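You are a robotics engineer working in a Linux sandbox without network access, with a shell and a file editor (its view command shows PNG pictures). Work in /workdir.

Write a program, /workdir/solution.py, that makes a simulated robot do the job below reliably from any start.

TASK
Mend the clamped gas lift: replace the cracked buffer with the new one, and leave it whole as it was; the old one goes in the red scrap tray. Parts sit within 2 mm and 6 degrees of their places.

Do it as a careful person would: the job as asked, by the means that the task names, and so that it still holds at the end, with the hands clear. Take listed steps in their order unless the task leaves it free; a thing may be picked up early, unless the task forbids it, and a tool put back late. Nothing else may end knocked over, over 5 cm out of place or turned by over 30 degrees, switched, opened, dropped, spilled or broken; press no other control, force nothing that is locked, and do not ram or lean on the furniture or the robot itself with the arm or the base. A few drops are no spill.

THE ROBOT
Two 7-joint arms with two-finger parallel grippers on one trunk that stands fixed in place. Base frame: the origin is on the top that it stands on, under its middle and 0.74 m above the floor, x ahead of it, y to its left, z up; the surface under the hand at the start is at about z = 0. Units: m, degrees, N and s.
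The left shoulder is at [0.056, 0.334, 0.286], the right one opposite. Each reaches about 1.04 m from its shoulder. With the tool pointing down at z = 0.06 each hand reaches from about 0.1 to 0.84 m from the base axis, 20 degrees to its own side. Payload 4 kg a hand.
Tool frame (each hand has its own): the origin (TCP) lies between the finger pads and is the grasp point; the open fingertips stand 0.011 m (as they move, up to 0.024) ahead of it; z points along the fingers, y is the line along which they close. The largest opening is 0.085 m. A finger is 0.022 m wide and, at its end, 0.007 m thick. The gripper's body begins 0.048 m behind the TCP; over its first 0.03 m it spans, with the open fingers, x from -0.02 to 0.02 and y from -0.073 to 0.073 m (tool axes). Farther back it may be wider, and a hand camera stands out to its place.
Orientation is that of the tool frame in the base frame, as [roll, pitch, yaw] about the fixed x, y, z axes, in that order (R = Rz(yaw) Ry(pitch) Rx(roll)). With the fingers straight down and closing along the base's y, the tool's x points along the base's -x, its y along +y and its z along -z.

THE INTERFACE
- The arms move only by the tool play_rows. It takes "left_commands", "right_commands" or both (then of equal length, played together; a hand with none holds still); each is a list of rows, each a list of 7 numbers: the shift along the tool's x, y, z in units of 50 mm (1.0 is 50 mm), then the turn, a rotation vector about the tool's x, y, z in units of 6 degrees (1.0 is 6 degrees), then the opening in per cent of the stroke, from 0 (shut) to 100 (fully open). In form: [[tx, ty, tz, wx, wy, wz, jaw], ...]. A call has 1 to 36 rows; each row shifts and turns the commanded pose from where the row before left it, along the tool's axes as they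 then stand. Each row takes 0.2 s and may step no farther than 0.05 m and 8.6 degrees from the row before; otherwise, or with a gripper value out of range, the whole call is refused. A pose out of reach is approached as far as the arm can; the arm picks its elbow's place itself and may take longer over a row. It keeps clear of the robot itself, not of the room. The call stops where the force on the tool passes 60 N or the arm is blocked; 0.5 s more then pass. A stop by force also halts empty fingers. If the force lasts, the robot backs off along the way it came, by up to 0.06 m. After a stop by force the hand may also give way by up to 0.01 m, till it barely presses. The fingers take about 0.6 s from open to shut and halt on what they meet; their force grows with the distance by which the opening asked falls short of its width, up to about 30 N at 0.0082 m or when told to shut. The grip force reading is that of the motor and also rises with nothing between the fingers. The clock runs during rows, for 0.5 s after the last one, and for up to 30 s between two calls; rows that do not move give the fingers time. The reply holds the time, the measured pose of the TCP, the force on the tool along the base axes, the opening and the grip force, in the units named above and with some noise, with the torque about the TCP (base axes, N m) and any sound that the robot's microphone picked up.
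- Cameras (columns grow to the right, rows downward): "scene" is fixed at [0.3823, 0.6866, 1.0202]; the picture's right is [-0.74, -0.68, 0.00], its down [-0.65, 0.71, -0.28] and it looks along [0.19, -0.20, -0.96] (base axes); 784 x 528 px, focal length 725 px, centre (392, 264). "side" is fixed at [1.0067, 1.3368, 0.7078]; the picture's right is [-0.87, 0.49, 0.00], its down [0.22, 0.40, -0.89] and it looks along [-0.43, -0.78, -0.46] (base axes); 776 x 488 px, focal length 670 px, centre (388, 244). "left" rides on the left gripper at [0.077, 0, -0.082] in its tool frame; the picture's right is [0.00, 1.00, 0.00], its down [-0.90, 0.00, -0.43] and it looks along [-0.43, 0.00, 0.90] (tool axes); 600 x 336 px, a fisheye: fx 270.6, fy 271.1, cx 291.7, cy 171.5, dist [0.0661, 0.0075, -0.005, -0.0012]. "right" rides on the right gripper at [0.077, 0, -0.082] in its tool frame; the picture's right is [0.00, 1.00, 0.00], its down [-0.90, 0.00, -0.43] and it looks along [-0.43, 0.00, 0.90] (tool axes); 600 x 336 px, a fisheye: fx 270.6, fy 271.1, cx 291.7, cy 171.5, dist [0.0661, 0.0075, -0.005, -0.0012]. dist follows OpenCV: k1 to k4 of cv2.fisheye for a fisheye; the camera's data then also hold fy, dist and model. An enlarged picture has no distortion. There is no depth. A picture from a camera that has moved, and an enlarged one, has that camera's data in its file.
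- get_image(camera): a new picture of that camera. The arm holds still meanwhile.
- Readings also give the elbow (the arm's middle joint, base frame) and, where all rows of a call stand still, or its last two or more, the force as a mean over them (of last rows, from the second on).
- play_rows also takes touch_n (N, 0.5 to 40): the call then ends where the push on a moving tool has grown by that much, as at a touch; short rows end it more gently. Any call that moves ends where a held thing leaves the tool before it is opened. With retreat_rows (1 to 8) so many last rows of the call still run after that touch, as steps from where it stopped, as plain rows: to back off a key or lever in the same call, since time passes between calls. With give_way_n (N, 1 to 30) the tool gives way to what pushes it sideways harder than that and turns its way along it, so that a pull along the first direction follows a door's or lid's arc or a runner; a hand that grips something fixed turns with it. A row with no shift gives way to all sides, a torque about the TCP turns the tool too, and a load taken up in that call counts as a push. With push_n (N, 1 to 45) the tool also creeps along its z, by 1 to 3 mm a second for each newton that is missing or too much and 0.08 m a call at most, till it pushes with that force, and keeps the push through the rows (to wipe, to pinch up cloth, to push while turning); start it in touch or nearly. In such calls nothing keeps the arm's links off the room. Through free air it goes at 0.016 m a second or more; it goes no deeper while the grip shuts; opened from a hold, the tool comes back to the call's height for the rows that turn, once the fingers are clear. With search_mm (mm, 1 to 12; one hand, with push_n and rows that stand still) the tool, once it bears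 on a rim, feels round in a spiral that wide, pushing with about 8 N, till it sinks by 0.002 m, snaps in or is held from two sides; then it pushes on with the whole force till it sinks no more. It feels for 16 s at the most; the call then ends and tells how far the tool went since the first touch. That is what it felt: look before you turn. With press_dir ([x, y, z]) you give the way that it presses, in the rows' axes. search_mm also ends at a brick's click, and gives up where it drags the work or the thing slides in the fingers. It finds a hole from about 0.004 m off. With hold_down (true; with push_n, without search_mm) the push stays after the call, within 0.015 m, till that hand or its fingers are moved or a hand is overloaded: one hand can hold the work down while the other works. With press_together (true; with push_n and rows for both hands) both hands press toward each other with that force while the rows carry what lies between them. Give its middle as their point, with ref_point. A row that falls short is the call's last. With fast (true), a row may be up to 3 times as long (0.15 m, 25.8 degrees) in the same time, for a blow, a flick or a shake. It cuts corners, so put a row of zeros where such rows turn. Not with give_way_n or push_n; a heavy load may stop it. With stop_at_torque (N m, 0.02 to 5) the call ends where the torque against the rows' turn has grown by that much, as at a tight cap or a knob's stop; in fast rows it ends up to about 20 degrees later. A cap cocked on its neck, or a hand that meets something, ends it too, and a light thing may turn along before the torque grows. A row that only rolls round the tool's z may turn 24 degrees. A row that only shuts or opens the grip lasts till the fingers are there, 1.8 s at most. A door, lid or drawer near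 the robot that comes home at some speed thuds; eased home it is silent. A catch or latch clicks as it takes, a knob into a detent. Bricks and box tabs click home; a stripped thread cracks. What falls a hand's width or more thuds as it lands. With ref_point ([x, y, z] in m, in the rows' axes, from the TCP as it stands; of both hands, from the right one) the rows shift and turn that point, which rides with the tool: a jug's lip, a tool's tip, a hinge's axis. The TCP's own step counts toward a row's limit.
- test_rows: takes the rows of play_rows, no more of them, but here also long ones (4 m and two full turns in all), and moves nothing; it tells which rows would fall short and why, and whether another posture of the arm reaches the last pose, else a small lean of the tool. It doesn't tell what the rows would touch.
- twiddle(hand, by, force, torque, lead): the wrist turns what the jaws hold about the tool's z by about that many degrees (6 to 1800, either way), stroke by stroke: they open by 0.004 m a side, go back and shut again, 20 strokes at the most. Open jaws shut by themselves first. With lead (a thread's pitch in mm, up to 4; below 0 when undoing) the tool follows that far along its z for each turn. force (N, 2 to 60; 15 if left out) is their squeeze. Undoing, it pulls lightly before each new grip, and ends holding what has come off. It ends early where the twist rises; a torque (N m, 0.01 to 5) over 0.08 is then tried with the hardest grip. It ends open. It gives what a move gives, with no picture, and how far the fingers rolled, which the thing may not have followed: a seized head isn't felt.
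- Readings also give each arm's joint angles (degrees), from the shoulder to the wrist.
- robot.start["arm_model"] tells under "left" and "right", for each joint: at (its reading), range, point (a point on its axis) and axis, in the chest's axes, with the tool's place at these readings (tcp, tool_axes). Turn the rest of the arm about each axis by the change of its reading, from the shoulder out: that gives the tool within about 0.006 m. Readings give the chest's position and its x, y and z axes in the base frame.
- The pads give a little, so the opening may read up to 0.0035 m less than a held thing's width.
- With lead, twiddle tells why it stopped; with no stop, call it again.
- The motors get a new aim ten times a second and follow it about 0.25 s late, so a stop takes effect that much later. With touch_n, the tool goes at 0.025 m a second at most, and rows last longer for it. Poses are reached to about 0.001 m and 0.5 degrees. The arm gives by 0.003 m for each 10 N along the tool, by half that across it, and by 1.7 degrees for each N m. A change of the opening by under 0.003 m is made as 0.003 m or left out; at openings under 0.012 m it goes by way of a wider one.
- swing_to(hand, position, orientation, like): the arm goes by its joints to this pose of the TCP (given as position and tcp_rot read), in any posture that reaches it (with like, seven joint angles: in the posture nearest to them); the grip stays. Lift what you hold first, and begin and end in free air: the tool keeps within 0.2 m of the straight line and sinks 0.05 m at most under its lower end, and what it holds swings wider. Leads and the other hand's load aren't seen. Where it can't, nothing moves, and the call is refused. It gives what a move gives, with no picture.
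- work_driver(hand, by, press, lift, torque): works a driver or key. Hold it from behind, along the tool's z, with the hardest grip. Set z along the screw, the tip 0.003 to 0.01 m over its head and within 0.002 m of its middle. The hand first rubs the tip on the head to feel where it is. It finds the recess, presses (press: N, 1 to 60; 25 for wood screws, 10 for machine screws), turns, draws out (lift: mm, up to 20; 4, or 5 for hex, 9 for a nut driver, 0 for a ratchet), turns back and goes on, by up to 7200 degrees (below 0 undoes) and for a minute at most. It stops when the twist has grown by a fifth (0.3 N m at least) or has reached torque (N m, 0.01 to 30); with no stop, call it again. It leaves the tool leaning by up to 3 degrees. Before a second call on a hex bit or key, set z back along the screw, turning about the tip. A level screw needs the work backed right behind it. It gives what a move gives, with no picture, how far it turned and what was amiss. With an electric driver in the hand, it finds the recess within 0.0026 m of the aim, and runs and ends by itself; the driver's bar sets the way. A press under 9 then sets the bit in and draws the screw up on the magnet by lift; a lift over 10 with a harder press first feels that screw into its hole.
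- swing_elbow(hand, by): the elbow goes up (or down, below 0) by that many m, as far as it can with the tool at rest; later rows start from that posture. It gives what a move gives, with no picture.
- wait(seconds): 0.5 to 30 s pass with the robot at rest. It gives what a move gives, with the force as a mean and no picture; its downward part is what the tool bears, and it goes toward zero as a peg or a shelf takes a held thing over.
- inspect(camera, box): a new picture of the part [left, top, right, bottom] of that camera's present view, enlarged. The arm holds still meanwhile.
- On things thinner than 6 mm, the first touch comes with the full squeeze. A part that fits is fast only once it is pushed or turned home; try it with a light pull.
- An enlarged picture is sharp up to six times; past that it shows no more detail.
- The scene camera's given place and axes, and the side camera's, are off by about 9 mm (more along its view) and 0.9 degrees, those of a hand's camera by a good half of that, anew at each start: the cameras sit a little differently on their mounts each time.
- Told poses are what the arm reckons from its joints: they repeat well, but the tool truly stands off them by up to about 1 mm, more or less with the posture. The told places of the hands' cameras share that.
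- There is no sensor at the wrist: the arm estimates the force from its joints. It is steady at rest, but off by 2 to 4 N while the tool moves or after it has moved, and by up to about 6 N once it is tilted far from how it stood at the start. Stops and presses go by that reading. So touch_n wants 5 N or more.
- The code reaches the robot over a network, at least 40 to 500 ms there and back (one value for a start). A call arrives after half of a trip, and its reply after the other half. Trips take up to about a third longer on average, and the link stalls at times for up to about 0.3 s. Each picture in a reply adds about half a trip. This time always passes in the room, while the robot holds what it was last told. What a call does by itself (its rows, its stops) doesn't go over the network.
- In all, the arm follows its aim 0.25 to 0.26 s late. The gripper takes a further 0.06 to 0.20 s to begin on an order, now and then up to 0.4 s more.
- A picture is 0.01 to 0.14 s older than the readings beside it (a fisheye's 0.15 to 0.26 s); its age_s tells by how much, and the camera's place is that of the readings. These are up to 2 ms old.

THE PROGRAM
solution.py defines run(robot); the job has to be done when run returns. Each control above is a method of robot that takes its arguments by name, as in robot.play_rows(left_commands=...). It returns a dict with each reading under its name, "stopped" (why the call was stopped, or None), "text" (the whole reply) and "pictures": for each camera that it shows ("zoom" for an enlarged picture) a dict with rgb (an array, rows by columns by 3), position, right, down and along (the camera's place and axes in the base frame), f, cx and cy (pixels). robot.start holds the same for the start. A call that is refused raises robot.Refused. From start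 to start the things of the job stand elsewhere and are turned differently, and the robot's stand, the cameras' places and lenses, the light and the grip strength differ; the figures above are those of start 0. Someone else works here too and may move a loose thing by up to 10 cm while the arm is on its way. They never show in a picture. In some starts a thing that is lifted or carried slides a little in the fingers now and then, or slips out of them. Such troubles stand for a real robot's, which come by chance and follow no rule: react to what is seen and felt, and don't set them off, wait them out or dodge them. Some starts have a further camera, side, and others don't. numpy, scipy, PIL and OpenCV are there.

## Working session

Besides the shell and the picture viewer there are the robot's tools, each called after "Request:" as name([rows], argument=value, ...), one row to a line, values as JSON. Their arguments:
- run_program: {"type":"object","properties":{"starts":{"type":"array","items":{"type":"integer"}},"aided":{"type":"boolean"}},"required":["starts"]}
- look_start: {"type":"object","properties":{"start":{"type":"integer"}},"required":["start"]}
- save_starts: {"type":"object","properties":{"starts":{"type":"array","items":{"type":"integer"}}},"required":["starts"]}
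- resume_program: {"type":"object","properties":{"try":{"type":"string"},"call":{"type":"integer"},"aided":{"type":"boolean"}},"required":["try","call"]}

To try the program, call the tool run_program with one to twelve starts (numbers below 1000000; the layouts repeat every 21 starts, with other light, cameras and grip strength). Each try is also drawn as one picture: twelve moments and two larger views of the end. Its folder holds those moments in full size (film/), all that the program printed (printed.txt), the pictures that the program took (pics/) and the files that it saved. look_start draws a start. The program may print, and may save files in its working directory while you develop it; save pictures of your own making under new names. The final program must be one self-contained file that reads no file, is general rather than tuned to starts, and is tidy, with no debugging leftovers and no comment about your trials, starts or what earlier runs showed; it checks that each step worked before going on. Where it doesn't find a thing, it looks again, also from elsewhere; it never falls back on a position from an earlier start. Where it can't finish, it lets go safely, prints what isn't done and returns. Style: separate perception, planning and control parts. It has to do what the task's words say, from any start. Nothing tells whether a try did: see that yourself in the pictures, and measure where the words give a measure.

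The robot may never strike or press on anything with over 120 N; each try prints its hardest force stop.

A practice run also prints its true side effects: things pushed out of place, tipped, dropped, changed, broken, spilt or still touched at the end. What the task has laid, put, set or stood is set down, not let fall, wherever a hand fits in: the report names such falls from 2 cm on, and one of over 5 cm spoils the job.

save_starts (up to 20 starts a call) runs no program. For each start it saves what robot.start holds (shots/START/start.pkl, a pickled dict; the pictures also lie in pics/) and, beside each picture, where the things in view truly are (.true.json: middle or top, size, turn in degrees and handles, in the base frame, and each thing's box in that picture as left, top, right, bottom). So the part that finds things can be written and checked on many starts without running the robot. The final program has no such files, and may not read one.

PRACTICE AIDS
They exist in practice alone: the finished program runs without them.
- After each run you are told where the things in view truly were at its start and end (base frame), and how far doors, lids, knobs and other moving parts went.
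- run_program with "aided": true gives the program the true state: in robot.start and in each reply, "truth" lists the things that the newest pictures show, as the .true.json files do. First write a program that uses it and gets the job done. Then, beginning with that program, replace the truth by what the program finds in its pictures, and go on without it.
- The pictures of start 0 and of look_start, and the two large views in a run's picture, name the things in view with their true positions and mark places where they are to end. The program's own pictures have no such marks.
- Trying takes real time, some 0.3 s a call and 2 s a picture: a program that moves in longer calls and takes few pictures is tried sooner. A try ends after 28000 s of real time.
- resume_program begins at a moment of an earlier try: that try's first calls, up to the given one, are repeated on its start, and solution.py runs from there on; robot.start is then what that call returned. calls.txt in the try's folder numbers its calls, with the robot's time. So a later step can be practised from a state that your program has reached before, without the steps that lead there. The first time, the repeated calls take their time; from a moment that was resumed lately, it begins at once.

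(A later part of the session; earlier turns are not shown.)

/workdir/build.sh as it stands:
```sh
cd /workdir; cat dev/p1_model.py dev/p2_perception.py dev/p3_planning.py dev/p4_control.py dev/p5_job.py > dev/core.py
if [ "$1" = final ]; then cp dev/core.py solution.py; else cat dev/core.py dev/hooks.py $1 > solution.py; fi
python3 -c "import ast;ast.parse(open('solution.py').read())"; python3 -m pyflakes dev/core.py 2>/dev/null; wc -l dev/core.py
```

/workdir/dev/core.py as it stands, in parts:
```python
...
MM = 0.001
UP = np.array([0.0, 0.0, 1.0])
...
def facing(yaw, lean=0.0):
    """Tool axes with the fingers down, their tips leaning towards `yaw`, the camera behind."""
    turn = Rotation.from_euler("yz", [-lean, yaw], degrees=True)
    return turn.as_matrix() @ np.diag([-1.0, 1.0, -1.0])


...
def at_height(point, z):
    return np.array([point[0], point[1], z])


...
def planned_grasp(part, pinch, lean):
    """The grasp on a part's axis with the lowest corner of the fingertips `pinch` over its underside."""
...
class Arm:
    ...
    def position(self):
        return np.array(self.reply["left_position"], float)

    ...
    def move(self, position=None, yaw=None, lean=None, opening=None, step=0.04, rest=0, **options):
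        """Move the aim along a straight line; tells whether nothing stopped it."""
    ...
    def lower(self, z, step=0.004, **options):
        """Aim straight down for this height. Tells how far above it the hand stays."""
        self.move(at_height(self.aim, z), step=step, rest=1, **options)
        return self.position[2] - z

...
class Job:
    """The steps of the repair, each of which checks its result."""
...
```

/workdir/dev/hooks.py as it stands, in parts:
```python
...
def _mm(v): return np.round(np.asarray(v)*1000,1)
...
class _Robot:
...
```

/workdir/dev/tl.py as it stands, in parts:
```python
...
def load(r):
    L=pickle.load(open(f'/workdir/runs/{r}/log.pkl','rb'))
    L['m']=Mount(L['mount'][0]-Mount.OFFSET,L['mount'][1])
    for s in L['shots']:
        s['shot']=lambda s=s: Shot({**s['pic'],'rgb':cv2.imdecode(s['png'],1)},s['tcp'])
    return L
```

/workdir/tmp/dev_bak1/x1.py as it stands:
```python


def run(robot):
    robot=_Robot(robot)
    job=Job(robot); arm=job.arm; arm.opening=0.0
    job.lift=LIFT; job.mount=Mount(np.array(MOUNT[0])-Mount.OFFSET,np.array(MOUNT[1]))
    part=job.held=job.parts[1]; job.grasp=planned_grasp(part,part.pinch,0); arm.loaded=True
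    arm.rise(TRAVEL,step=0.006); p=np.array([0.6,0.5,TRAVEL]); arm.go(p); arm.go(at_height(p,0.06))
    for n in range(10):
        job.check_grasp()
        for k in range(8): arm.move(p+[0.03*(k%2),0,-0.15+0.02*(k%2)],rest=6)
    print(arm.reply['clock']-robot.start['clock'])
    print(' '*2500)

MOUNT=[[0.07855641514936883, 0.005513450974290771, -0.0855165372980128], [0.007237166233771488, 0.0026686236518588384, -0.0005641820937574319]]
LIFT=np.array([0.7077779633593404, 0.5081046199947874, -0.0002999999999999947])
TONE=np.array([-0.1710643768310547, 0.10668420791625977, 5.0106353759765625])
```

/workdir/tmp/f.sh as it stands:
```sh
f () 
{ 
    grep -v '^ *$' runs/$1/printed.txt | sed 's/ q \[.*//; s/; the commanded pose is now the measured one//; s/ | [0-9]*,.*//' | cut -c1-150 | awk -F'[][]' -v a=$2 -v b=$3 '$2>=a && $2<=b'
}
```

```bash
cd /workdir; cat dev/p2_perception.py
```

```text
# =============================================================================
# Perception: cameras, edge fitting, colour search and the map of the bench
# =============================================================================

GOOD_FIT = 0.36
GOOD_MATCH = 0.25


def tones(rgb):
    """Colour as log(red / green), log(blue / green) and log(green), so that light only adds to it."""
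    logs = np.log(rgb.astype(np.float32) + 8)
    return np.stack([logs[..., 0] - logs[..., 1], logs[..., 2] - logs[..., 1], logs[..., 1]], axis=-1)


def likeness(seen, tone):
    """From 1 to 0: how near the tones `seen` are to `tone`, both taken against the bench's."""
    spread = max(0.12, 0.33 * np.hypot(tone[0], tone[1]))
    return np.exp(-0.5 * (((seen - tone) / [spread, spread, 0.55]) ** 2).sum(axis=-1))


def sample(image, pixels):
    """The image at these (column, row) positions; zero outside it."""
    grid = np.asarray(pixels, np.float32).reshape(-1, pixels.shape[-2], 2)
    return cv2.remap(image, grid, None, cv2.INTER_LINEAR).reshape(*pixels.shape[:-1], -1)


def picture_axes(picture):
    return np.column_stack([picture["right"], picture["down"], picture["along"]])


class View:
    """A picture with the pose of its camera."""

    def __init__(self, picture, position=None, axes=None):
        self.rgb = np.ascontiguousarray(picture["rgb"])
        self.position = np.array(picture["position"], float) if position is None else position
        self.axes = picture_axes(picture) if axes is None else axes
        self.focal = np.array([picture["f"], picture.get("fy", picture["f"])], float)
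        self.centre = np.array([picture["cx"], picture["cy"]], float)
        self.fisheye = np.array(picture["dist"], float) if picture.get("model") == "fisheye" else None
        self.size = np.array(self.rgb.shape[1::-1])
        self._edges = {}

    def project(self, points):
        local = (np.asarray(points) - self.position) @ self.axes
        if self.fisheye is None:
            return local[..., :2] / np.maximum(local[..., 2:], 1e-4) * self.focal + self.centre
        radius = np.maximum(np.linalg.norm(local[..., :2], axis=-1, keepdims=True), 1e-9)
        angle = np.arctan2(radius, local[..., 2:])
        bent = angle * np.polyval([*self.fisheye[::-1], 1], np.minimum(angle, 1.4) ** 2)
        return local[..., :2] * bent / radius * self.focal + self.centre

    def point_at(self, pixel, z):
        """The point at height z that shows at this pixel."""
        ray = (pixel - self.centre) / self.focal
        if self.fisheye is not None:
            ray = cv2.fisheye.undistortPoints(ray.reshape(1, 1, 2), np.eye(3), self.fisheye)[0, 0]
        ray = self.axes @ [*ray, 1]
        return self.position + ray * (z - self.position[2]) / ray[2]

    def contains(self, pixels):
        return ((pixels > 2) & (pixels < self.size - 3)).all(axis=-1)

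    def pixels_per_m(self, point):
        return self.focal[0] / np.linalg.norm(point - self.position)

    def tones_at(self, points):
        return tones(sample(cv2.GaussianBlur(self.rgb, (0, 0), 0.7), self.project(points)))

    def edge_field(self, blur):
        """Per pixel, the edge's strength (0 to 1) times the cosine and sine of twice its normal's angle."""
        blur = round(blur, 1)
        if blur not in self._edges:
            logs = cv2.GaussianBlur(np.log(self.rgb.astype(np.float32) + 20), (0, 0), blur)
            dx = cv2.Sobel(logs, -1, 1, 0, scale=0.31 * blur)
            dy = cv2.Sobel(logs, -1, 0, 1, scale=0.31 * blur)
            xx, yy, xy = (np.einsum("ijk,ijk->ij", a, b) for a, b in ((dx, dx), (dy, dy), (dx, dy)))
            contrast = np.sqrt(xx + yy) + 1e-6
            self._edges[blur] = np.dstack([xx - yy, 2 * xy]) / (contrast * (contrast + 0.15))[..., None]
        return self._edges[blur]


@dataclass
class Shot:
    """A picture of the hand's camera and where the TCP was meanwhile."""

    picture: dict
    tcp: np.ndarray


class Mount:
    """Where the camera sits on the hand."""

    OFFSET = np.array([0.077, 0.0, -0.0815])
    AXES = np.array([[0, 1, 0], [-0.9028, 0, -0.4301], [-0.4301, 0, 0.9028]]).T

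    def __init__(self, shift=np.zeros(3), twist=np.zeros(3)):
        self.offset, self.twist = self.OFFSET + shift, twist
        self.axes = self.AXES @ Rotation.from_rotvec(twist).as_matrix()

    def tool_axes(self, shot):
        return picture_axes(shot.picture) @ self.AXES.T

    def view(self, shot, tool=None):
        tool = self.tool_axes(shot) if tool is None else tool
        return View(shot.picture, shot.tcp + tool @ self.offset, tool @ self.axes)

    def clear_sight(self, shot, points, margin):
        """Which points show ahead of the fingers and of a load that stands `margin` out from their middle."""
        sight = (points - shot.tcp) @ self.tool_axes(shot) - self.offset
        return sight[..., 0] * (0.028 - self.offset[2]) > (margin - self.offset[0]) * sight[..., 2]


def expected_edges(view, solid, origin, axes, spacing):
    """A solid's edge points that show in the view, from its origin, and their directions as in `edge_field`."""
    points, tangents = solid.edges(np.linalg.solve(axes, view.position - origin), spacing)
    points, tangents = points @ axes.T, tangents @ axes.T
    pixels = view.project(origin + points)
    along = view.project(origin + points + 0.1 * MM * tangents) - pixels
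    angle = 2 * np.arctan2(along[:, 1], along[:, 0])
    inside = view.contains(pixels)
    return points[inside], -np.column_stack([np.cos(angle), np.sin(angle)])[inside]


def fit_solid(view, solid, guess, reach, depth=0.0, axes=np.eye(3)):
    """Lay a solid's edges on those of the picture, within `reach` sideways and `depth` in height.

    Returns the solid's origin and the fit's score, from 0 to 1.
    """
    origin, score = np.array(guess, float), 0.0
    top = axes @ UP * solid.height
    step = max(reach / 14, 0.3 * MM)
    across, deep = int(np.ceil(reach / step)), int(np.ceil(depth / step / 4))
    for _ in range(25):
        points, directions = expected_edges(view, solid, origin, axes, max(MM, 2 * step))
        if len(points) < 20:
            return origin, 0.0
        sight = origin + top - view.position
        steps = np.mgrid[-across:across + 1, -across:across + 1, -deep:deep + 1].reshape(3, -1).T
        trials = origin + step * (steps * [1, 1, 0] + 4 * steps[:, 2:] * sight / sight[2])
        field = view.edge_field(max(1.0, 0.6 * step * view.pixels_per_m(origin + top)))
        found = sample(field, view.project(trials[:, None] + points))
        scores = np.maximum((found * directions).sum(axis=-1), 0).mean(axis=-1)
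        best = scores.argmax()
        origin, score = trials[best], float(scores[best])
        if across > 2 or np.abs(steps[best]).max() < 2:
            if step < 0.06 * MM:
                break
            step *= 0.55
        across, deep = 2, 2 * min(deep, 1)
    return origin, score


def fit_grasp(mount, shot, part, grasp, opening):
    """How the part lies in the fingers, found from how it lay before. Returns that and the fit's score."""
    tool = facing(0, grasp.lean)
    view = mount.view(Shot(shot.picture, np.zeros(3)), tool)
    pivot = UP * max(part.pinch, 0)
    squash = np.diag([1, (opening + 0.3 * MM) / part.width if part.soft else 1, 1])

    def fit(tilt, middle, reach):
        axes = Rotation.from_euler("y", tilt, degrees=True).as_matrix() @ squash
        depth = 0 if part.soft and reach < 5 * MM else reach  # a squashed part's size tells little of its distance
        origin, score = fit_solid(view, part.solid, middle - axes @ pivot, reach, depth, axes)
        return score, tilt, origin + axes @ pivot, origin

    def merit(trial):
        return trial[0] - 0.006 * min(abs(trial[1]), 6)

    middle = tool @ grasp.origin + pivot
    best = fit(0.0, middle, 2 * MM)
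    if best[0] < 1.25 * GOOD_FIT:
        slid = max((fit(tilt, middle, 8 * MM) for tilt in np.arange(-24.0, 25, 4)), key=merit)
        best = slid if merit(slid) > merit(best) + 0.04 else best
    for step in (3.0, 3.0, 1.5, 0.7, 0.3):
        best = max([best] + [fit(best[1] + turn, best[2], 0.9 * MM) for turn in (-step, step)], key=merit)
    score, tilt, _, origin = best
    return Grasp(tool.T @ origin * [1, 0, 1], grasp.lean + tilt), score


def calibrate(shots, solid, origin):
    """The camera's mount and the solid's place from shots all round it; its height is taken as given.

    Returns those and the largest misfit of a shot.
    """
    unknown = np.r_[np.zeros(6), origin[:2]]
    mark = UP * (solid.height - 0.02)

    def seen_from(shot, values):
        view = Mount(values[:3], values[3:6]).view(shot)
        return view.axes.T @ (at_height(values[6:], origin[2]) + mark - view.position)

    def misfits(values, sights):
        errors = np.array([seen_from(shot, values) for shot in shots]) - sights
        rays = sights / np.linalg.norm(sights, axis=1)[:, None]
        return errors - 0.8 * rays * (errors * rays).sum(axis=1)[:, None]

    def residuals(values, sights):
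        return np.r_[misfits(values, sights).ravel() / (0.2 * MM), values[:3] / (5 * MM), values[3:6] / 0.008]

    for reach in (18 * MM, 3 * MM, 1 * MM):
        views = [Mount(unknown[:3], unknown[3:6]).view(shot) for shot in shots]
        fits = [fit_solid(view, solid, at_height(unknown[6:], origin[2]), reach, reach)[0] for view in views]
        sights = np.array([view.axes.T @ (fit + mark - view.position) for view, fit in zip(views, fits)])
        unknown = least_squares(residuals, unknown, args=(sights,), x_scale=MM, loss="soft_l1", f_scale=2).x
    worst = np.linalg.norm(misfits(unknown, sights), axis=1).max()
    return Mount(unknown[:3], unknown[3:6]), at_height(unknown[6:], origin[2]), worst


def spot_lift(view):
    """Rough places of what looks like a red cap on a black sleeve, the likeliest first."""
    picture = tones(cv2.GaussianBlur(view.rgb, (0, 0), 0.7))
    usual = np.median(picture.reshape(-1, 3), axis=0)
    red = (picture[..., 0] - usual[0] > 0.55).astype(np.uint8)
    count, _, stats, centres = cv2.connectedComponentsWithStats(red)
    found = []
    for i in range(1, count):
        top = view.point_at(centres[i], CAP_TOP - 0.012)
        size = np.sqrt(stats[i, cv2.CC_STAT_AREA] * 4 / np.pi) / view.pixels_per_m(top)
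        if top[2] > view.position[2] or not 0.016 < size < 0.040 or flat_distance(top, SHOULDER) > 0.85:
            continue
        sleeve = np.vstack([circle(top, 0.020, 0.145)] + [circle(top, 0.01, z, 6) for z in (0.05, 0.07, 0.09)])
        dark = np.mean(view.tones_at(sleeve)[:, 2] < usual[2] - 0.3)
        if dark > 0.7:
            found.append((dark, at_height(top, 0.0)))
    return [place for _, place in sorted(found, key=lambda item: -item[0])]


class Bench:
    """A map of the bench round the lift: which cells are bare, as far as the pictures showed."""

    CELL = 0.002
    LOW = 0.035   # what isn't bare is taken to be this high
    SLOPE = 1.5   # wide areas that aren't bench may rise this steeply, as the leaflet does

    def __init__(self, lift):
        offsets = np.mgrid[-250:150, -250:150].transpose(1, 2, 0) * self.CELL
        self.cells = np.dstack([offsets + lift[:2], np.full(offsets.shape[:2], lift[2])])
        self.bare = np.zeros(offsets.shape[:2], bool)
        self.z = lift[2]
        self.tone = None

    def shadow(self, eye, place, radius, height):
        """The cells that an upright cylinder covers or hides from `eye`."""
        hidden = np.zeros_like(self.bare)
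        for z in np.linspace(0, height, 2 + int(height / 0.02)):
            scale = (eye[2] - self.z) / (eye[2] - self.z - z)
            hidden |= flat_distance(self.cells, eye[:2] + (place[:2] - eye[:2]) * scale) < radius * scale
        return hidden

    def learn_tone(self, view, seen):
        """Take the bench's colour from the blue that fills much of a view."""
        colours = view.tones_at(self.cells)[seen]
        blueness = colours[:, 1] - colours[:, 0]
        self.tone = np.median(colours[blueness > np.percentile(blueness, 85) - 0.06], axis=0)

    def update(self, view, seen):
        """Enter a view. A steep look overrules what was known; a slanting one can only show cells bare."""
        colours = view.tones_at(self.cells) - self.tone
        red, blue, light = np.moveaxis(colours, -1, 0)
        bare = (np.hypot(red, blue) < 0.13) & (np.abs(blue - red) < 0.1) & (np.abs(light) < 0.7)
        bare = cv2.medianBlur(bare.astype(np.uint8), 3).astype(bool)
        steep = flat_distance(self.cells, view.position) < 0.62 * (view.position[2] - self.z)
        self.bare[seen & steep] = False
        self.bare |= bare & seen

    def mark(self, place, radius, bare):
        self.bare[flat_distance(self.cells, place) < radius] = bare

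    def distance_from(self, cells):
        return cv2.distanceTransform((~cells).astype(np.uint8), cv2.DIST_L2, 5) * self.CELL

    def beyond(self):
        """The wide areas that aren't bench: the floor, the leaflet and what wasn't seen."""
        return self.distance_from(self.distance_from(self.bare) > 0.07) < 0.07

    def heights(self):
        return np.where(self.bare, 0.0, np.maximum(self.LOW, self.SLOPE * self.distance_from(~self.beyond())))

    def match(self, view, seen, tone, z, inside, around):
        """For each cell, by how much more the shape `inside` has the tone at height z than its border `around`."""
        alike = likeness(view.tones_at(self.cells + z * UP) - self.tone, tone).astype(np.float32) * seen
        means, shares = [], []
        for kernel in (inside, around):
            kernel = (kernel / kernel.sum()).astype(np.float32)
            shares.append(cv2.filter2D(seen.astype(np.float32), -1, kernel, borderType=cv2.BORDER_CONSTANT))
            means.append(cv2.filter2D(alike, -1, kernel, borderType=cv2.BORDER_CONSTANT) / (shares[-1] + 1e-3))
        return (means[0] - means[1]) * np.minimum(1, np.minimum(*shares) / 0.5)

    def find_part(self, view, seen, part):
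        """Rough places of round patches with the part's colour and size, with their scores."""
        radius, z = part.solid.radius, 0.8 * part.solid.height
        distance = np.hypot(*np.mgrid[-22:23, -22:23]) * self.CELL
        inside = (distance < radius - MM) & (distance > 0.35 * radius)
        around = (distance > radius + 3 * MM) & (distance < radius + 9 * MM)
        scores = self.match(view, seen, part.tone, z, inside, around)
        scores -= 0.4 * self.match(view, seen, (0, 0, 0), z, inside, around)
        scores[self.distance_from(~self.beyond()) > 0.005] = 0
        peaks = (scores == cv2.dilate(scores, np.ones((9, 9), np.uint8))) & (scores > GOOD_MATCH)
        return list(zip(self.cells[peaks], scores[peaks]))

    def find_tray(self, view, seen):
        """The likeliest place of the tray and the score of that find."""
        offsets = np.mgrid[-48:49, -48:49].transpose(1, 2, 0) * self.CELL
        finds = []
        for turn in np.arange(0, 180, 10):
            out = Tray(np.zeros(3), turn).outside(offsets)
            scores = self.match(view, seen, TRAY_TONE, 0.8 * TRAY_RIM, (out < 0) & (out > -0.02),
                                (out > 0.002) & (out < 0.014))
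            cell = np.unravel_index(scores.argmax(), scores.shape)
            finds.append((Tray(self.cells[cell].copy(), turn), scores[cell]))
        return max(finds, key=lambda find: find[1])
```

```bash
cd /workdir; cat dev/x1.py; cat mnt.py; ls runs | tail -30; . tmp/f.sh; f 031_start5 120 175
```

```text
def run(robot):
    robot=_Robot(robot)
    job=Job(robot); arm=job.arm
    part=job.parts[4]; arm.opening=0.0191
    def tr(tag):
        r=robot.get_image(camera='left'); T=[t for t in r['truth'] if ('race' in t['name'] or 'cage' in t['name']) and t['centre'][2]>0.1]
        print(tag,'z',_mm(arm.position[2]),'F',arm.reply['left_force'],'w',arm.width,'g',arm.reply['left_grasp_force'],[(t['name'][:4],float(_mm(t['centre'])[2]),t.get('yaw'),t.get('tilt')) for t in T])
        return min(t['centre'][2] for t in T)>0.137
    up=arm.aim-0.014*UP; arm.move(up,step=0.006)
    def remedies():
        for k in range(4):
            arm._play([arm._row(turn=(0,0,24)),arm._row(turn=(0,0,-24))]); yield 'twist'
        for d in ([1.2,0,0],[-1.2,0,0],[0,1.2,0],[0,-1.2,0]):
            arm.move(up+np.array(d)*MM,rest=1); yield f'side{d}'
        arm.opening=0; arm._play([arm._row()]*3); yield 'squeeze'
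    if tr('lift'):
        for tag in remedies():
            if not tr('   '+tag): break
    print(' '*2500)
import pickle,sys
L=pickle.load(open('/workdir/runs/%s/log.pkl'%sys.argv[1],'rb'))
open('/workdir/dev/x1.py','a').write('\nMOUNT=%r\nLIFT=np.array(%r)\nTONE=np.array(%r)\n'%([L['mount'][0].tolist(),L['mount'][1].tolist()],L['lift'].tolist(),L['tone'].tolist()))
026_start6
027_start6
028_start2
029_start6
030_start1
030_start4
030_start5
030_start7
030_start8
030_start9
031_start10
031_start11
031_start12
031_start13
031_start14
031_start15
031_start16
031_start17
031_start18
031_start19
031_start5
031_start6
032_start18
033_start5
034_start5
035_start5
036_start6
037_start12
038_start15
039_start5
[120]   seat ball cage True [-0.3  0. ] 0.54
[124] grip ball cage w 21.6 ask 19.1 g 18.1 z 158.8 settle [-0.1 -0.2  0.2]/2
[126]   seat lower race False [-1.6 -0.4] 0.25
[127] SETBACK in take_off : the lower race clings to the ball cage p [708.4 508.1 160. ] aim [708.2 508.2 159.7] w 0.0216
[127] RECOVER ball cage
[127]   seated dz [ 0.1 -0.   1.3] F [-1.7, 1.2, 1.1]
[131]   seat ball cage True [-0.2 -0.2] 0.54
[135] grip ball cage w 20.4 ask 19.1 g 17.1 z 159.8 settle [-0.1 -0.3 -0.7]/2
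[137]   seat lower race False [-0.3  0.5] 0.22
[138] SETBACK in take_off : the lower race clings to the ball cage p [708.7 508.3 159.4] aim [708.4 508.2 159.7] w 0.0204
[138] RECOVER ball cage
[138]   seated dz [0.3 0.  0.7] F [-0.8, 0.0, 1.6]
[142]   seat ball cage True [-0.3  0.3] 0.55
[146] grip ball cage w 20.4 ask 19.1 g 17.4 z 159.0 settle [ 0.2 -0.2 -0.6]/2
[148]   seat lower race False [-1.   0.2] 0.23
[149] SETBACK in take_off : the lower race clings to the ball cage p [708.  508.3 159.4] aim [708.2 508.1 159.7] w 0.0204
[149] RECOVER ball cage
[149]   seated dz [-0.2  0.1  0.7] F [-1.3, 0.4, 0.8]
[153]   seat ball cage True [0.5 0.3] 0.54
```

```bash
cd /workdir; cat > dev/x1.py <<'E'

def run(robot):
    robot=_Robot(robot)
    job=Job(robot); arm=job.arm
    part=job.parts[4]; arm.opening=0.0191
    def tr(tag):
        r=robot.get_image(camera='left'); T=[t for t in r['truth'] if ('race' in t['name'] or 'cage' in t['name'] or 'cracked' in t['name']) and t['centre'][2]>0.1]
        print(tag,'z',_mm(arm.position[2]),'F',arm.reply['left_force'],'w',arm.width,'g',arm.reply['left_grasp_force'],[(t['name'][:4],np.round(np.array(t['centre'])*1000,2).tolist(),t.get('yaw'),t.get('tilt')) for t in T])
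        return T
    print(tr('start'))
    up=arm.aim.copy(); seat=0.159
    for press,tw in ((0.001,24),(0.002,-24),(0.003,45)):
        arm.lower(seat-press); tr('seated')
        arm.move(yaw=arm.yaw-tw,rest=1); tr('twisted')
        arm.move(up,step=0.006,rest=1); tr('lifted')
    print(' '*2500)
E
sh build.sh dev/x1.py
```

```text
1355 dev/core.py
```

Request:
resume_program(try="031_start5", call=137, aided=true)

```text
start 5: the program ran to its end; ended at 283 s after 20 calls; force stops 0; side effects: gl cage is still touched; picture: runs/040_start5/film.png
truly, at the start (base frame, m): new buffer middle [0.48, 0.482, 0.008], turned 168.0 degrees; outer sleeve middle [0.708, 0.508, 0.094], turned -135.0 degrees; copper washer middle [0.708, 0.508, 0.153], turned -135.0 degrees; retaining cap middle [0.708, 0.508, 0.163], turned -135.0 degrees; scrap tray top [0.582, 0.401, 0.004], turned -130.0 degrees; red scrap tray middle [0.582, 0.401, 0.013], turned -130.0 degrees
truly, at the end (base frame, m): new buffer middle [0.48, 0.482, 0.008], turned 168.0 degrees; bearing race middle [0.708, 0.509, 0.158], turned -164.0 degrees; ball cage middle [0.708, 0.509, 0.162], turned -164.0 degrees; bearing race middle [0.466, 0.416, 0.002], turned 164.0 degrees; outer sleeve middle [0.419, 0.254, 0.058], turned -163.0 degrees; copper washer middle [0.491, 0.315, 0.001], turned 133.0 degrees; retaining cap middle [0.567, 0.536, 0.007], turned 141.0 degrees; cracked buffer middle [0.708, 0.508, 0.123], turned -135.0 degrees; scrap tray top [0.582, 0.401, 0.004], turned -130.0 degrees; red scrap tray middle [0.582, 0.401, 0.013], turned -130.0 degrees; leaflet middle [0.686, 0.275, 0.133], turned -135.0 degrees
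```

```bash
cd /workdir; grep -v '^ *$' runs/040_start5/printed.txt | cut -c1-420
```

```text
start z 185.7 F [-1.7, 0.9, -0.7] w 0.0204 g 17.4 [('bear', [708.0, 508.0, 158.0], -119.0, 0), ('ball', [708.0, 508.0, 162.0], -119.0, 0), ('crac', [708.0, 508.0, 123.0], -135.0, 0)]
[{'name': 'bearing race', 'centre': [0.708, 0.508, 0.158], 'size': [0.025, 0.025, 0.003], 'yaw': -119.0, 'tilt': 0, 'foot_top_z': [0.156, 0.16]}, {'name': 'ball cage', 'centre': [0.708, 0.508, 0.162], 'size': [0.022, 0.022, 0.005], 'yaw': -119.0, 'tilt': 0, 'foot_top_z': [0.159, 0.165]}, {'name': 'cracked buffer', 'centre': [0.708, 0.508, 0.123], 'size': [0.024, 0.024, 0.015], 'yaw': -135.0, 'tilt': 0, 'foot_top_z': 
seated z 159.4 F [-2.4, -0.1, 4.0] w 0.0204 g 18.1 [('bear', [708.0, 509.0, 132.0], -119.0, 0), ('ball', [708.0, 509.0, 136.0], -119.0, 1), ('crac', [708.0, 508.0, 123.0], -135.0, 0)]
twisted z 159.4 F [-1.6, -0.1, 4.5] w 0.0204 g 17.6 [('bear', [708.0, 509.0, 132.0], -143.0, 0), ('ball', [708.0, 509.0, 136.0], -143.0, 1), ('crac', [708.0, 508.0, 123.0], -135.0, 0)]
lifted z 185.6 F [-1.0, -0.7, -0.8] w 0.0204 g 16.8 [('bear', [708.0, 509.0, 158.0], -143.0, 0), ('ball', [708.0, 509.0, 162.0], -143.0, 1), ('crac', [708.0, 508.0, 123.0], -135.0, 0)]
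seated z 159.6 F [-2.3, -1.4, 4.8] w 0.0204 g 17.6 [('bear', [708.0, 509.0, 132.0], -143.0, 0), ('ball', [708.0, 509.0, 136.0], -143.0, 0), ('crac', [708.0, 508.0, 123.0], -135.0, 0)]
twisted z 159.6 F [-1.3, -0.6, 5.0] w 0.0204 g 17.3 [('bear', [708.0, 509.0, 132.0], -120.0, 0), ('ball', [708.0, 509.0, 136.0], -120.0, 0), ('crac', [708.0, 508.0, 123.0], -135.0, 0)]
lifted z 184.5 F [-0.7, 0.9, 0.0] w 0.0204 g 17.4 [('bear', [708.0, 509.0, 158.0], -119.0, 0), ('ball', [708.0, 509.0, 161.0], -119.0, 0), ('crac', [708.0, 508.0, 123.0], -135.0, 0)]
seated z 159.5 F [-3.3, -0.1, 5.9] w 0.0204 g 18.1 [('bear', [708.0, 509.0, 132.0], -119.0, 0), ('ball', [708.0, 509.0, 136.0], -119.0, 0), ('crac', [708.0, 508.0, 123.0], -135.0, 0)]
twisted z 159.4 F [-2.4, -1.6, 5.4] w 0.0204 g 17.3 [('bear', [708.0, 508.0, 132.0], -164.0, 0), ('ball', [708.0, 508.0, 136.0], -164.0, 0), ('crac', [708.0, 508.0, 123.0], -135.0, 0)]
lifted z 184.5 F [-1.9, 0.1, -0.9] w 0.0204 g 17.6 [('bear', [708.0, 509.0, 158.0], -164.0, 0), ('ball', [708.0, 509.0, 162.0], -164.0, 0), ('crac', [708.0, 508.0, 123.0], -135.0, 0)]
```

```bash
cd /workdir; cat > dev/x1.py <<'E'

def run(robot):
    robot=_Robot(robot)
    job=Job(robot); arm=job.arm
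    part=job.parts[4]; arm.opening=0.0191
    def tr(tag):
        r=robot.get_image(camera='left'); T=[t for t in r['truth'] if ('race' in t['name'] or 'cage' in t['name']) and t['centre'][2]>0.1]
        print(tag,'z',_mm(arm.position[2]),'F',arm.reply['left_force'],'w',arm.width,'g',arm.reply['left_grasp_force'],[(t['name'][:4],np.round(np.array(t['centre'])*1000,2).tolist(),t.get('yaw'),t.get('tilt')) for t in T])
        return min(t['centre'][2] for t in T)>0.137
    tr('start')
    arm.move(arm.aim-0.016*UP,step=0.006); tr('low')
    g=planned_grasp(part,0.0026,0); mid=arm.aim+arm.aim_axes@(g.origin+[0,0,-0.0026+0.002])
    o=arm.aim_axes.T@(mid-arm.aim); yaw=arm.yaw
    for lean in (4,8,0,-8,0,12,0):
        arm.move(mid-facing(yaw,lean)@o,lean=lean,rest=1)
        tr('lean %d'%lean)
    print(' '*2500)
E
sh build.sh dev/x1.py;  . tmp/f.sh; f 031_start5 70 120
```

```text
1355 dev/core.py
[74] grip upper race w 24.8 ask 21.7 g 18.0 z 161.1 settle [ 0.2 -0.2  0.4]/2
[76]   seat ball cage True [0.  0.3] 0.49
[84]   set [466.3 416.2   0.1] yaw -71 lean 0 room 12
[91] grip ball cage w 21.6 ask 19.1 g 18.0 z 158.8 settle [-0.3  0.2 -0.2]/4
[93]   seat lower race False [-1.4 -0.3] 0.24
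[94] SETBACK in take_off : the lower race clings to the ball cage p [708.6 507.9 159.8] aim [708.4 507.8 159.7] w 0.0216
[94] RECOVER ball cage
[94]   seated dz [ 0.2 -0.2  1.1] F [-2.0, 0.4, 0.9]
[98]   seat ball cage True [-0.3 -0.1] 0.55
[102] grip ball cage w 21.6 ask 19.1 g 18.1 z 159.1 settle [ 0.1 -0.4  0.1]/2
[104]   seat lower race False [-1.8  0.5] 0.23
[105] SETBACK in take_off : the lower race clings to the ball cage p [708.8 507.8 159.7] aim [708.3 508.1 159.7] w 0.0216
[105] RECOVER ball cage
[105]   seated dz [ 0.6 -0.4  1. ] F [-0.8, 0.0, 0.9]
[109]   seat ball cage True [ 0.2 -0.3] 0.55
[113] grip ball cage w 21.6 ask 19.1 g 17.2 z 159.4 settle [-0.4  0.4 -0.4]/2
[115]   seat lower race False [-1.5 -0.3] 0.24
[116] SETBACK in take_off : the lower race clings to the ball cage p [708.6 508.  159.9] aim [708.3 508.3 159.7] w 0.0216
[116] RECOVER ball cage
[116]   seated dz [ 0.3 -0.1  1.2] F [-1.1, 0.2, -0.1]
[120]   seat ball cage True [-0.3  0. ] 0.54
```

Request:
resume_program(try="031_start5", call=137, aided=true)

```text
start 5: the program ran to its end; ended at 276 s after 18 calls; force stops 0; side effects: none; picture: runs/041_start5/film.png
truly, at the start (base frame, m): new buffer middle [0.48, 0.482, 0.008], turned 168.0 degrees; outer sleeve middle [0.708, 0.508, 0.094], turned -135.0 degrees; copper washer middle [0.708, 0.508, 0.153], turned -135.0 degrees; retaining cap middle [0.708, 0.508, 0.163], turned -135.0 degrees; scrap tray top [0.582, 0.401, 0.004], turned -130.0 degrees; red scrap tray middle [0.582, 0.401, 0.013], turned -130.0 degrees
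truly, at the end (base frame, m): new buffer middle [0.48, 0.482, 0.008], turned 168.0 degrees; bearing race middle [0.708, 0.508, 0.132], turned -102.0 degrees; ball cage middle [0.708, 0.509, 0.137], turned -93.0 degrees; bearing race middle [0.466, 0.416, 0.002], turned 164.0 degrees; outer sleeve middle [0.419, 0.254, 0.058], turned -163.0 degrees; copper washer middle [0.491, 0.315, 0.001], turned 133.0 degrees; retaining cap middle [0.567, 0.536, 0.007], turned 141.0 degrees; cracked buffer middle [0.708, 0.508, 0.123], turned -135.0 degrees; scrap tray top [0.582, 0.401, 0.004], turned -130.0 degrees; red scrap tray middle [0.582, 0.401, 0.013], turned -130.0 degrees; leaflet middle [0.686, 0.275, 0.133], turned -135.0 degrees
```

```bash
cd /workdir; grep -v '^ *$' $(ls -d runs/* | tail -1)/printed.txt | cut -c1-420
```

```text
start z 185.7 F [-1.7, 0.9, -0.7] w 0.0204 g 17.4 [('bear', [708.0, 508.0, 158.0], -119.0, 0), ('ball', [708.0, 508.0, 162.0], -119.0, 0)]
low z 168.7 F [-0.8, 0.0, 0.4] w 0.0204 g 18.1 [('bear', [708.0, 509.0, 142.0], -119.0, 0), ('ball', [708.0, 509.0, 146.0], -119.0, 0)]
lean 4 z 169.4 F [0.4, 0.9, -0.7] w 0.0204 g 17.9 [('bear', [708.0, 508.0, 142.0], -119.0, 4), ('ball', [708.0, 508.0, 146.0], -119.0, 5)]
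lean 8 z 168.5 F [2.4, 0.2, -1.6] w 0.0204 g 17.7 [('bear', [708.0, 508.0, 141.0], -119.0, 7), ('ball', [708.0, 508.0, 145.0], -119.0, 7)]
lean 0 z 169.9 F [-1.6, 0.9, -0.2] w 0.0204 g 17.7 [('bear', [708.0, 509.0, 142.0], -120.0, 2), ('ball', [708.0, 509.0, 146.0], -120.0, 2)]
[10]    ! play_rows stopped in row 3 (left hand): the held thing left the tool; the commanded pose is now the measured one p [710.  506.9 170.2] F [-2.9, 0.5, 0.6] w 0.014 q [ -12   74   77    2  -73  112 -157]
lean -8 z 170.2 F [-2.9, 0.5, 0.6] w 0.014 g 0.1 [('bear', [708.0, 508.0, 132.0], -102.0, 2), ('ball', [708.0, 509.0, 137.0], -93.0, 2)]
lean 0 z 170.4 F [-0.3, 0.0, 1.3] w 0.0192 g 0.1 [('bear', [708.0, 508.0, 132.0], -102.0, 2), ('ball', [708.0, 509.0, 137.0], -93.0, 2)]
lean 12 z 169.1 F [-1.1, 1.0, 0.1] w 0.0192 g 0.2 [('bear', [708.0, 508.0, 132.0], -102.0, 2), ('ball', [708.0, 509.0, 137.0], -93.0, 2)]
lean 0 z 169.0 F [-1.4, -0.2, 0.1] w 0.0192 g 0.1 [('bear', [708.0, 508.0, 132.0], -102.0, 2), ('ball', [708.0, 509.0, 137.0], -93.0, 2)]
```

```bash
cd /workdir; cat dev/tl.py | head -30; cat > tmp/cl.py <<'E'
import pickle,glob,sys
import numpy as np
for d in sorted(glob.glob('/workdir/runs/03[01]_*')):
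    try: L=pickle.load(open(d+'/log.pkl','rb'))
    except Exception as e: continue
    print(d.split('/')[-1])
    k=0
    for s in L['shots']:
        if 'shows_on_seat' in s['why'] and 'take_off' in s['why']:
            T=[t for t in s['truth'] if ('race' in t['name'] or 'cage' in t['name'] or 'cracked' in t['name']) and t['centre'][2]>0.1]
            print('   ',s['n'],s['held'],round(s['w']*1000,1),[(t['name'][:4],int(round(t['centre'][2]*1000)),t['yaw']) for t in sorted(T,key=lambda t:t['centre'][2])])
E
python3 tmp/cl.py
```

```text
import pickle,sys,glob; sys.path.insert(0,'/workdir/dev')
from core import *
np.set_printoptions(suppress=True,linewidth=200,precision=3)
def load(r):
    L=pickle.load(open(f'/workdir/runs/{r}/log.pkl','rb'))
    L['m']=Mount(L['mount'][0]-Mount.OFFSET,L['mount'][1])
    for s in L['shots']:
        s['shot']=lambda s=s: Shot({**s['pic'],'rgb':cv2.imdecode(s['png'],1)},s['tcp'])
    return L
030_start1
    77 upper race 24.8 [('crac', 123, -135.0), ('bear', 133, -135.0), ('ball', 137, -135.0), ('bear', 162, -135.0)]
    92 ball cage 21.6 [('crac', 123, -135.0), ('bear', 133, -134.0), ('ball', 162, -134.0)]
    117 lower race 23.1 [('crac', 123, -135.0), ('bear', 162, -121.0)]
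030_start4
    76 upper race 24.7 [('crac', 123, -135.0), ('bear', 133, -135.0), ('ball', 137, -135.0), ('bear', 161, -135.0)]
    91 ball cage 21.6 [('crac', 123, -135.0), ('bear', 133, -138.0), ('ball', 163, -134.0)]
    106 lower race 24.7 [('crac', 123, -135.0), ('bear', 161, -138.0)]
030_start5
    76 upper race 24.8 [('crac', 123, -135.0), ('bear', 133, -136.0), ('ball', 137, -136.0), ('bear', 162, -136.0)]
    93 ball cage 22.0 [('crac', 123, -135.0), ('bear', 133, -142.0), ('ball', 162, -136.0)]
    108 lower race 24.8 [('crac', 123, -135.0), ('bear', 162, -141.0)]
030_start7
    76 upper race 24.8 [('crac', 123, -135.0), ('bear', 133, -135.0), ('ball', 137, -135.0), ('bear', 161, -135.0)]
    93 ball cage 21.8 [('crac', 123, -135.0), ('bear', 133, -133.0), ('ball', 163, -134.0)]
    108 lower race 24.8 [('crac', 123, -135.0), ('bear', 162, -133.0)]
030_start8
    78 upper race 24.8 [('crac', 123, -135.0), ('bear', 133, -135.0), ('ball', 137, -135.0), ('bear', 162, -135.0)]
    93 ball cage 21.6 [('crac', 123, -135.0), ('bear', 133, -135.0), ('ball', 163, -135.0)]
    108 lower race 24.8 [('crac', 123, -135.0), ('bear', 163, -134.0)]
030_start9
    78 upper race 24.8 [('crac', 123, -135.0), ('bear', 133, -135.0), ('ball', 137, -135.0), ('bear', 162, -134.0)]
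    95 ball cage 21.6 [('crac', 123, -135.0), ('bear', 133, -135.0), ('ball', 162, -135.0)]
    110 lower race 24.8 [('crac', 123, -135.0), ('bear', 163, -134.0)]
031_start10
    79 upper race 24.8 [('crac', 123, -135.0), ('bear', 133, -136.0), ('ball', 137, -136.0), ('bear', 161, -136.0)]
    94 ball cage 22.0 [('crac', 123, -135.0), ('bear', 133, -138.0), ('ball', 163, -136.0)]
    109 lower race 24.8 [('crac', 123, -135.0), ('bear', 162, -137.0)]
031_start11
    76 upper race 24.8 [('crac', 123, -135.0), ('bear', 133, -135.0), ('ball', 137, -135.0), ('bear', 161, -134.0)]
    91 ball cage 21.6 [('crac', 123, -135.0), ('bear', 133, -135.0), ('ball', 163, -135.0)]
    106 lower race 24.8 [('crac', 123, -135.0), ('bear', 162, -134.0)]
031_start12
    80 upper race 24.9 [('crac', 123, -135.0), ('bear', 133, -135.0), ('ball', 137, -135.0), ('bear', 161, -135.0)]
    95 ball cage 21.6 [('crac', 123, -135.0), ('bear', 159, -135.0), ('ball', 163, -135.0)]
    106 ball cage 21.6 [('crac', 123, -135.0), ('bear', 133, -132.0), ('ball', 162, -133.0)]
    123 lower race 24.4 [('crac', 123, -135.0), ('bear', 162, -132.0)]
031_start13
    76 upper race 24.8 [('crac', 123, -135.0), ('bear', 133, -137.0), ('ball', 137, -137.0), ('bear', 162, -136.0)]
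    91 ball cage 21.6 [('crac', 123, -135.0), ('bear', 133, -137.0), ('ball', 163, -134.0)]
    108 lower race 24.8 [('crac', 123, -135.0), ('bear', 162, -137.0)]
031_start14
    78 upper race 24.8 [('crac', 123, -135.0), ('bear', 133, -135.0), ('ball', 137, -135.0), ('bear', 162, -134.0)]
    93 ball cage 21.6 [('crac', 123, -135.0), ('bear', 133, -134.0), ('ball', 163, -134.0)]
    108 lower race 24.5 [('crac', 123, -135.0), ('bear', 161, -131.0)]
031_start15
    76 upper race 24.8 [('crac', 123, -135.0), ('bear', 133, -135.0), ('ball', 137, -135.0), ('bear', 161, -135.0)]
    91 ball cage 21.5 [('crac', 123, -135.0), ('bear', 158, -135.0), ('ball', 162, -135.0)]
    104 ball cage 21.5 [('crac', 123, -135.0), ('bear', 133, -135.0), ('ball', 163, -134.0)]
    121 lower race 24.8 [('crac', 123, -135.0), ('bear', 161, -135.0)]
031_start16
    78 upper race 24.1 [('crac', 123, -135.0), ('bear', 133, -133.0), ('ball', 137, -133.0), ('bear', 161, -127.0)]
    104 upper race 23.2 [('crac', 123, -135.0), ('bear', 133, -130.0), ('ball', 137, -130.0), ('bear', 161, -122.0)]
    114 upper race 23.2 [('crac', 123, -135.0), ('bear', 133, -130.0), ('ball', 137, -130.0), ('bear', 160, -122.0)]
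    124 upper race 24.1 [('crac', 123, -135.0), ('bear', 133, -129.0), ('ball', 137, -129.0), ('bear', 162, -128.0)]
031_start17
    76 upper race 24.8 [('crac', 123, -135.0), ('bear', 133, -135.0), ('ball', 137, -135.0), ('bear', 161, -134.0)]
    91 ball cage 21.6 [('crac', 123, -135.0), ('bear', 133, -135.0), ('ball', 163, -135.0)]
    106 lower race 24.8 [('crac', 123, -135.0), ('bear', 162, -134.0)]
031_start18
    78 upper race 24.8 [('crac', 123, -135.0), ('bear', 133, -135.0), ('ball', 137, -135.0), ('bear', 162, -135.0)]
    93 ball cage 21.6 [('crac', 123, -135.0), ('bear', 133, -133.0), ('ball', 162, -135.0)]
    110 lower race 24.4 [('crac', 123, -135.0), ('bear', 161, -132.0)]
031_start19
    76 upper race 24.8 [('crac', 123, -135.0), ('bear', 133, -135.0), ('ball', 137, -135.0), ('bear', 162, -134.0)]
    91 ball cage 21.6 [('crac', 123, -135.0), ('bear', 133, -135.0), ('ball', 162, -134.0)]
    106 lower race 24.8 [('crac', 123, -135.0), ('bear', 162, -135.0)]
031_start5
    76 upper race 24.8 [('crac', 123, -135.0), ('bear', 133, -135.0), ('ball', 137, -135.0), ('bear', 161, -134.0)]
    93 ball cage 21.6 [('crac', 123, -135.0), ('bear', 160, -135.0), ('ball', 164, -135.0)]
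    104 ball cage 21.6 [('crac', 123, -135.0), ('bear', 155, -137.0), ('ball', 162, -134.0)]
    115 ball cage 21.6 [('crac', 123, -135.0), ('bear', 158, -133.0), ('ball', 162, -133.0)]
    126 ball cage 21.6 [('crac', 123, -135.0), ('bear', 159, -131.0), ('ball', 163, -131.0)]
    137 ball cage 20.4 [('crac', 123, -135.0), ('bear', 158, -119.0), ('ball', 162, -119.0)]
    148 ball cage 20.4 [('crac', 123, -135.0), ('bear', 159, -120.0), ('ball', 163, -120.0)]
031_start6
    76 upper race 24.7 [('crac', 123, -135.0), ('bear', 133, -136.0), ('ball', 137, -136.0), ('bear', 161, -136.0)]
    91 ball cage 22.0 [('crac', 123, -135.0), ('bear', 159, -136.0), ('ball', 163, -136.0)]
    102 ball cage 21.7 [('crac', 123, -135.0), ('bear', 133, -133.0), ('ball', 163, -134.0)]
    117 lower race 24.3 [('crac', 123, -135.0), ('bear', 161, -131.0)]
```

```bash
cd /workdir; cat > dev/x1.py <<'E'

def run(robot):
    robot=_Robot(robot)
    job=Job(robot); arm=job.arm
    part=job.parts[4]; arm.opening=0.0191
    def tr(tag):
        r=robot.get_image(camera='left'); T=[t for t in r['truth'] if ('race' in t['name'] or 'cage' in t['name']) and t['centre'][2]>0.1]
        print(tag,'p',_mm(arm.position),'F',arm.reply['left_force'],'w',arm.width,'g',arm.reply['left_grasp_force'],[(t['name'][:4],np.round(np.array(t['centre'])*1000,2).tolist(),t.get('yaw'),t.get('tilt')) for t in T])
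        return min(t['centre'][2] for t in T)>0.137
    tr('start')
    up=at_height(arm.aim,0.1637-0.1338+0.1588)
    arm.move(up,step=0.003,rest=1); tr('up')
    for d in ([0,2,0],[0,-2,0],[0,0,0],[-2,0,0],[2,0,0]):
        arm.move(up+facing(arm.yaw)@np.array(d)*MM,rest=1)
        if not tr(f'side{d}'): break
    print(' '*2500)
E
sh build.sh dev/x1.py
```

```text
1355 dev/core.py
```

Request:
resume_program(try="031_start5", call=137, aided=true)

```text
start 5: the program ran to its end; ended at 269 s after 14 calls; force stops 0; side effects: gl cage is still touched; picture: runs/042_start5/film.png
truly, at the start (base frame, m): new buffer middle [0.48, 0.482, 0.008], turned 168.0 degrees; outer sleeve middle [0.708, 0.508, 0.094], turned -135.0 degrees; copper washer middle [0.708, 0.508, 0.153], turned -135.0 degrees; retaining cap middle [0.708, 0.508, 0.163], turned -135.0 degrees; scrap tray top [0.582, 0.401, 0.004], turned -130.0 degrees; red scrap tray middle [0.582, 0.401, 0.013], turned -130.0 degrees
truly, at the end (base frame, m): new buffer middle [0.48, 0.482, 0.008], turned 168.0 degrees; bearing race middle [0.707, 0.508, 0.161], turned -119.0 degrees; ball cage middle [0.707, 0.508, 0.165], turned -119.0 degrees; bearing race middle [0.466, 0.416, 0.002], turned 164.0 degrees; outer sleeve middle [0.419, 0.254, 0.058], turned -163.0 degrees; copper washer middle [0.491, 0.315, 0.001], turned 133.0 degrees; retaining cap middle [0.567, 0.536, 0.007], turned 141.0 degrees; cracked buffer middle [0.708, 0.508, 0.123], turned -135.0 degrees; scrap tray top [0.582, 0.401, 0.004], turned -130.0 degrees; red scrap tray middle [0.582, 0.401, 0.013], turned -130.0 degrees; leaflet middle [0.686, 0.275, 0.133], turned -135.0 degrees
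```

```bash
cd /workdir; grep -v '^ *$' $(ls -d runs/* | tail -1)/printed.txt | cut -c1-420
```

```text
start p [708.3 508.3 185.7] F [-1.7, 0.9, -0.7] w 0.0204 g 17.4 [('bear', [708.0, 508.0, 158.0], -119.0, 0), ('ball', [708.0, 508.0, 162.0], -119.0, 0)]
up p [708.5 508.2 188. ] F [-1.8, -0.1, -0.4] w 0.0204 g 18.1 [('bear', [708.0, 508.0, 161.0], -119.0, 0), ('ball', [708.0, 508.0, 165.0], -119.0, 0)]
side[0, 2, 0] p [708.5 508.6 187.7] F [-0.6, -2.6, -0.9] w 0.0204 g 17.6 [('bear', [708.0, 509.0, 161.0], -119.0, 0), ('ball', [708.0, 509.0, 165.0], -119.0, 1)]
side[0, -2, 0] p [708.1 507.7 188.2] F [0.8, 1.6, -0.5] w 0.0204 g 17.5 [('bear', [708.0, 508.0, 161.0], -119.0, 1), ('ball', [708.0, 508.0, 165.0], -119.0, 1)]
side[0, 0, 0] p [708.2 508.2 187.9] F [-0.5, -0.9, -0.7] w 0.0204 g 17.3 [('bear', [708.0, 508.0, 160.0], -119.0, 0), ('ball', [708.0, 508.0, 164.0], -119.0, 1)]
side[-2, 0, 0] p [709.1 508.2 189. ] F [-3.4, -0.7, -0.1] w 0.0204 g 17.3 [('bear', [708.0, 508.0, 162.0], -119.0, 0), ('ball', [708.0, 508.0, 166.0], -119.0, 0)]
side[2, 0, 0] p [708.  507.9 187.8] F [3.7, -0.4, -1.6] w 0.0204 g 17.8 [('bear', [707.0, 508.0, 161.0], -119.0, 1), ('ball', [707.0, 508.0, 165.0], -119.0, 1)]
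```

Request:
resume_program(try="031_start15", call=91, aided=true)

```text
start 15: the program ran to its end; ended at 210 s after 14 calls; force stops 0; side effects: gl cage is still touched; picture: runs/043_start15/film.png
truly, at the start (base frame, m): new buffer middle [0.494, 0.481, 0.008], turned -172.0 degrees; outer sleeve middle [0.708, 0.508, 0.094], turned -135.0 degrees; copper washer middle [0.708, 0.508, 0.153], turned -135.0 degrees; retaining cap middle [0.708, 0.508, 0.163], turned -135.0 degrees; scrap tray top [0.581, 0.409, 0.004], turned -68.0 degrees
truly, at the end (base frame, m): new buffer middle [0.494, 0.481, 0.008], turned -172.0 degrees; bearing race middle [0.708, 0.508, 0.16], turned -135.0 degrees; ball cage middle [0.707, 0.508, 0.164], turned -135.0 degrees; bearing race middle [0.46, 0.429, 0.002], turned 104.0 degrees; outer sleeve middle [0.424, 0.296, 0.058], turned -156.0 degrees; copper washer middle [0.514, 0.296, 0.001], turned 146.0 degrees; retaining cap middle [0.568, 0.537, 0.007], turned 141.0 degrees; cracked buffer middle [0.708, 0.508, 0.123], turned -135.0 degrees; scrap tray top [0.581, 0.409, 0.004], turned -68.0 degrees; red scrap tray middle [0.581, 0.409, 0.013], turned -68.0 degrees; leaflet middle [0.73, 0.265, 0.133], turned -137.0 degrees
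```

```bash
cd /workdir; grep -v '^ *$' $(ls -d runs/* | tail -1)/printed.txt | cut -c1-420
```

```text
start p [708.2 508.  186.7] F [-1.2, -0.2, -0.8] w 0.0215 g 17.5 [('bear', [708.0, 508.0, 158.0], -135.0, 0), ('ball', [708.0, 508.0, 162.0], -135.0, 0)]
up p [708.4 507.9 188.9] F [0.2, 0.2, -0.7] w 0.0215 g 18.1 [('bear', [708.0, 508.0, 160.0], -135.0, 1), ('ball', [708.0, 508.0, 164.0], -135.0, 0)]
side[0, 2, 0] p [708.6 508.4 188.3] F [-1.0, -3.5, -0.2] w 0.0215 g 17.9 [('bear', [708.0, 509.0, 160.0], -135.0, 1), ('ball', [708.0, 509.0, 164.0], -135.0, 1)]
side[0, -2, 0] p [708.2 507.9 187.9] F [2.6, 2.1, -0.8] w 0.0215 g 18.3 [('bear', [708.0, 508.0, 160.0], -135.0, 0), ('ball', [708.0, 508.0, 164.0], -135.0, 0)]
side[0, 0, 0] p [708.3 507.9 188.1] F [1.5, 0.6, -0.1] w 0.0215 g 18.2 [('bear', [708.0, 508.0, 160.0], -135.0, 0), ('ball', [708.0, 508.0, 164.0], -135.0, 0)]
side[-2, 0, 0] p [709.  508.  187.8] F [-4.3, 0.2, -0.5] w 0.0215 g 18.1 [('bear', [708.0, 508.0, 159.0], -135.0, 1), ('ball', [708.0, 508.0, 163.0], -135.0, 1)]
side[2, 0, 0] p [708.1 508.4 188.6] F [2.0, 0.3, -0.5] w 0.0215 g 17.5 [('bear', [708.0, 508.0, 160.0], -135.0, 0), ('ball', [707.0, 508.0, 164.0], -135.0, 1)]
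```

```bash
cd /workdir; python3 - <<'E'
s=open('dev/x1.py').read()
s=s.replace("0.1637-0.1338+0.1588","0.1637-0.1338+0.1588+0.002")
open('dev/x1.py','w').write(s)
E
sh build.sh dev/x1.py
```

```text
1355 dev/core.py
```

Request:
resume_program(try="031_start5", call=137, aided=true)

```text
start 5: the program ran to its end; ended at 271 s after 14 calls; force stops 0; side effects: gl cage is still touched; picture: runs/044_start5/film.png
truly, at the start (base frame, m): new buffer middle [0.48, 0.482, 0.008], turned 168.0 degrees; outer sleeve middle [0.708, 0.508, 0.094], turned -135.0 degrees; copper washer middle [0.708, 0.508, 0.153], turned -135.0 degrees; retaining cap middle [0.708, 0.508, 0.163], turned -135.0 degrees; scrap tray top [0.582, 0.401, 0.004], turned -130.0 degrees; red scrap tray middle [0.582, 0.401, 0.013], turned -130.0 degrees
truly, at the end (base frame, m): new buffer middle [0.48, 0.482, 0.008], turned 168.0 degrees; bearing race middle [0.707, 0.509, 0.164], turned -119.0 degrees; ball cage middle [0.706, 0.509, 0.168], turned -119.0 degrees; bearing race middle [0.466, 0.416, 0.002], turned 164.0 degrees; outer sleeve middle [0.419, 0.254, 0.058], turned -163.0 degrees; copper washer middle [0.491, 0.315, 0.001], turned 133.0 degrees; retaining cap middle [0.567, 0.536, 0.007], turned 141.0 degrees; cracked buffer middle [0.708, 0.508, 0.123], turned -135.0 degrees; scrap tray top [0.582, 0.401, 0.004], turned -130.0 degrees; red scrap tray middle [0.582, 0.401, 0.013], turned -130.0 degrees; leaflet middle [0.686, 0.275, 0.133], turned -135.0 degrees
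```

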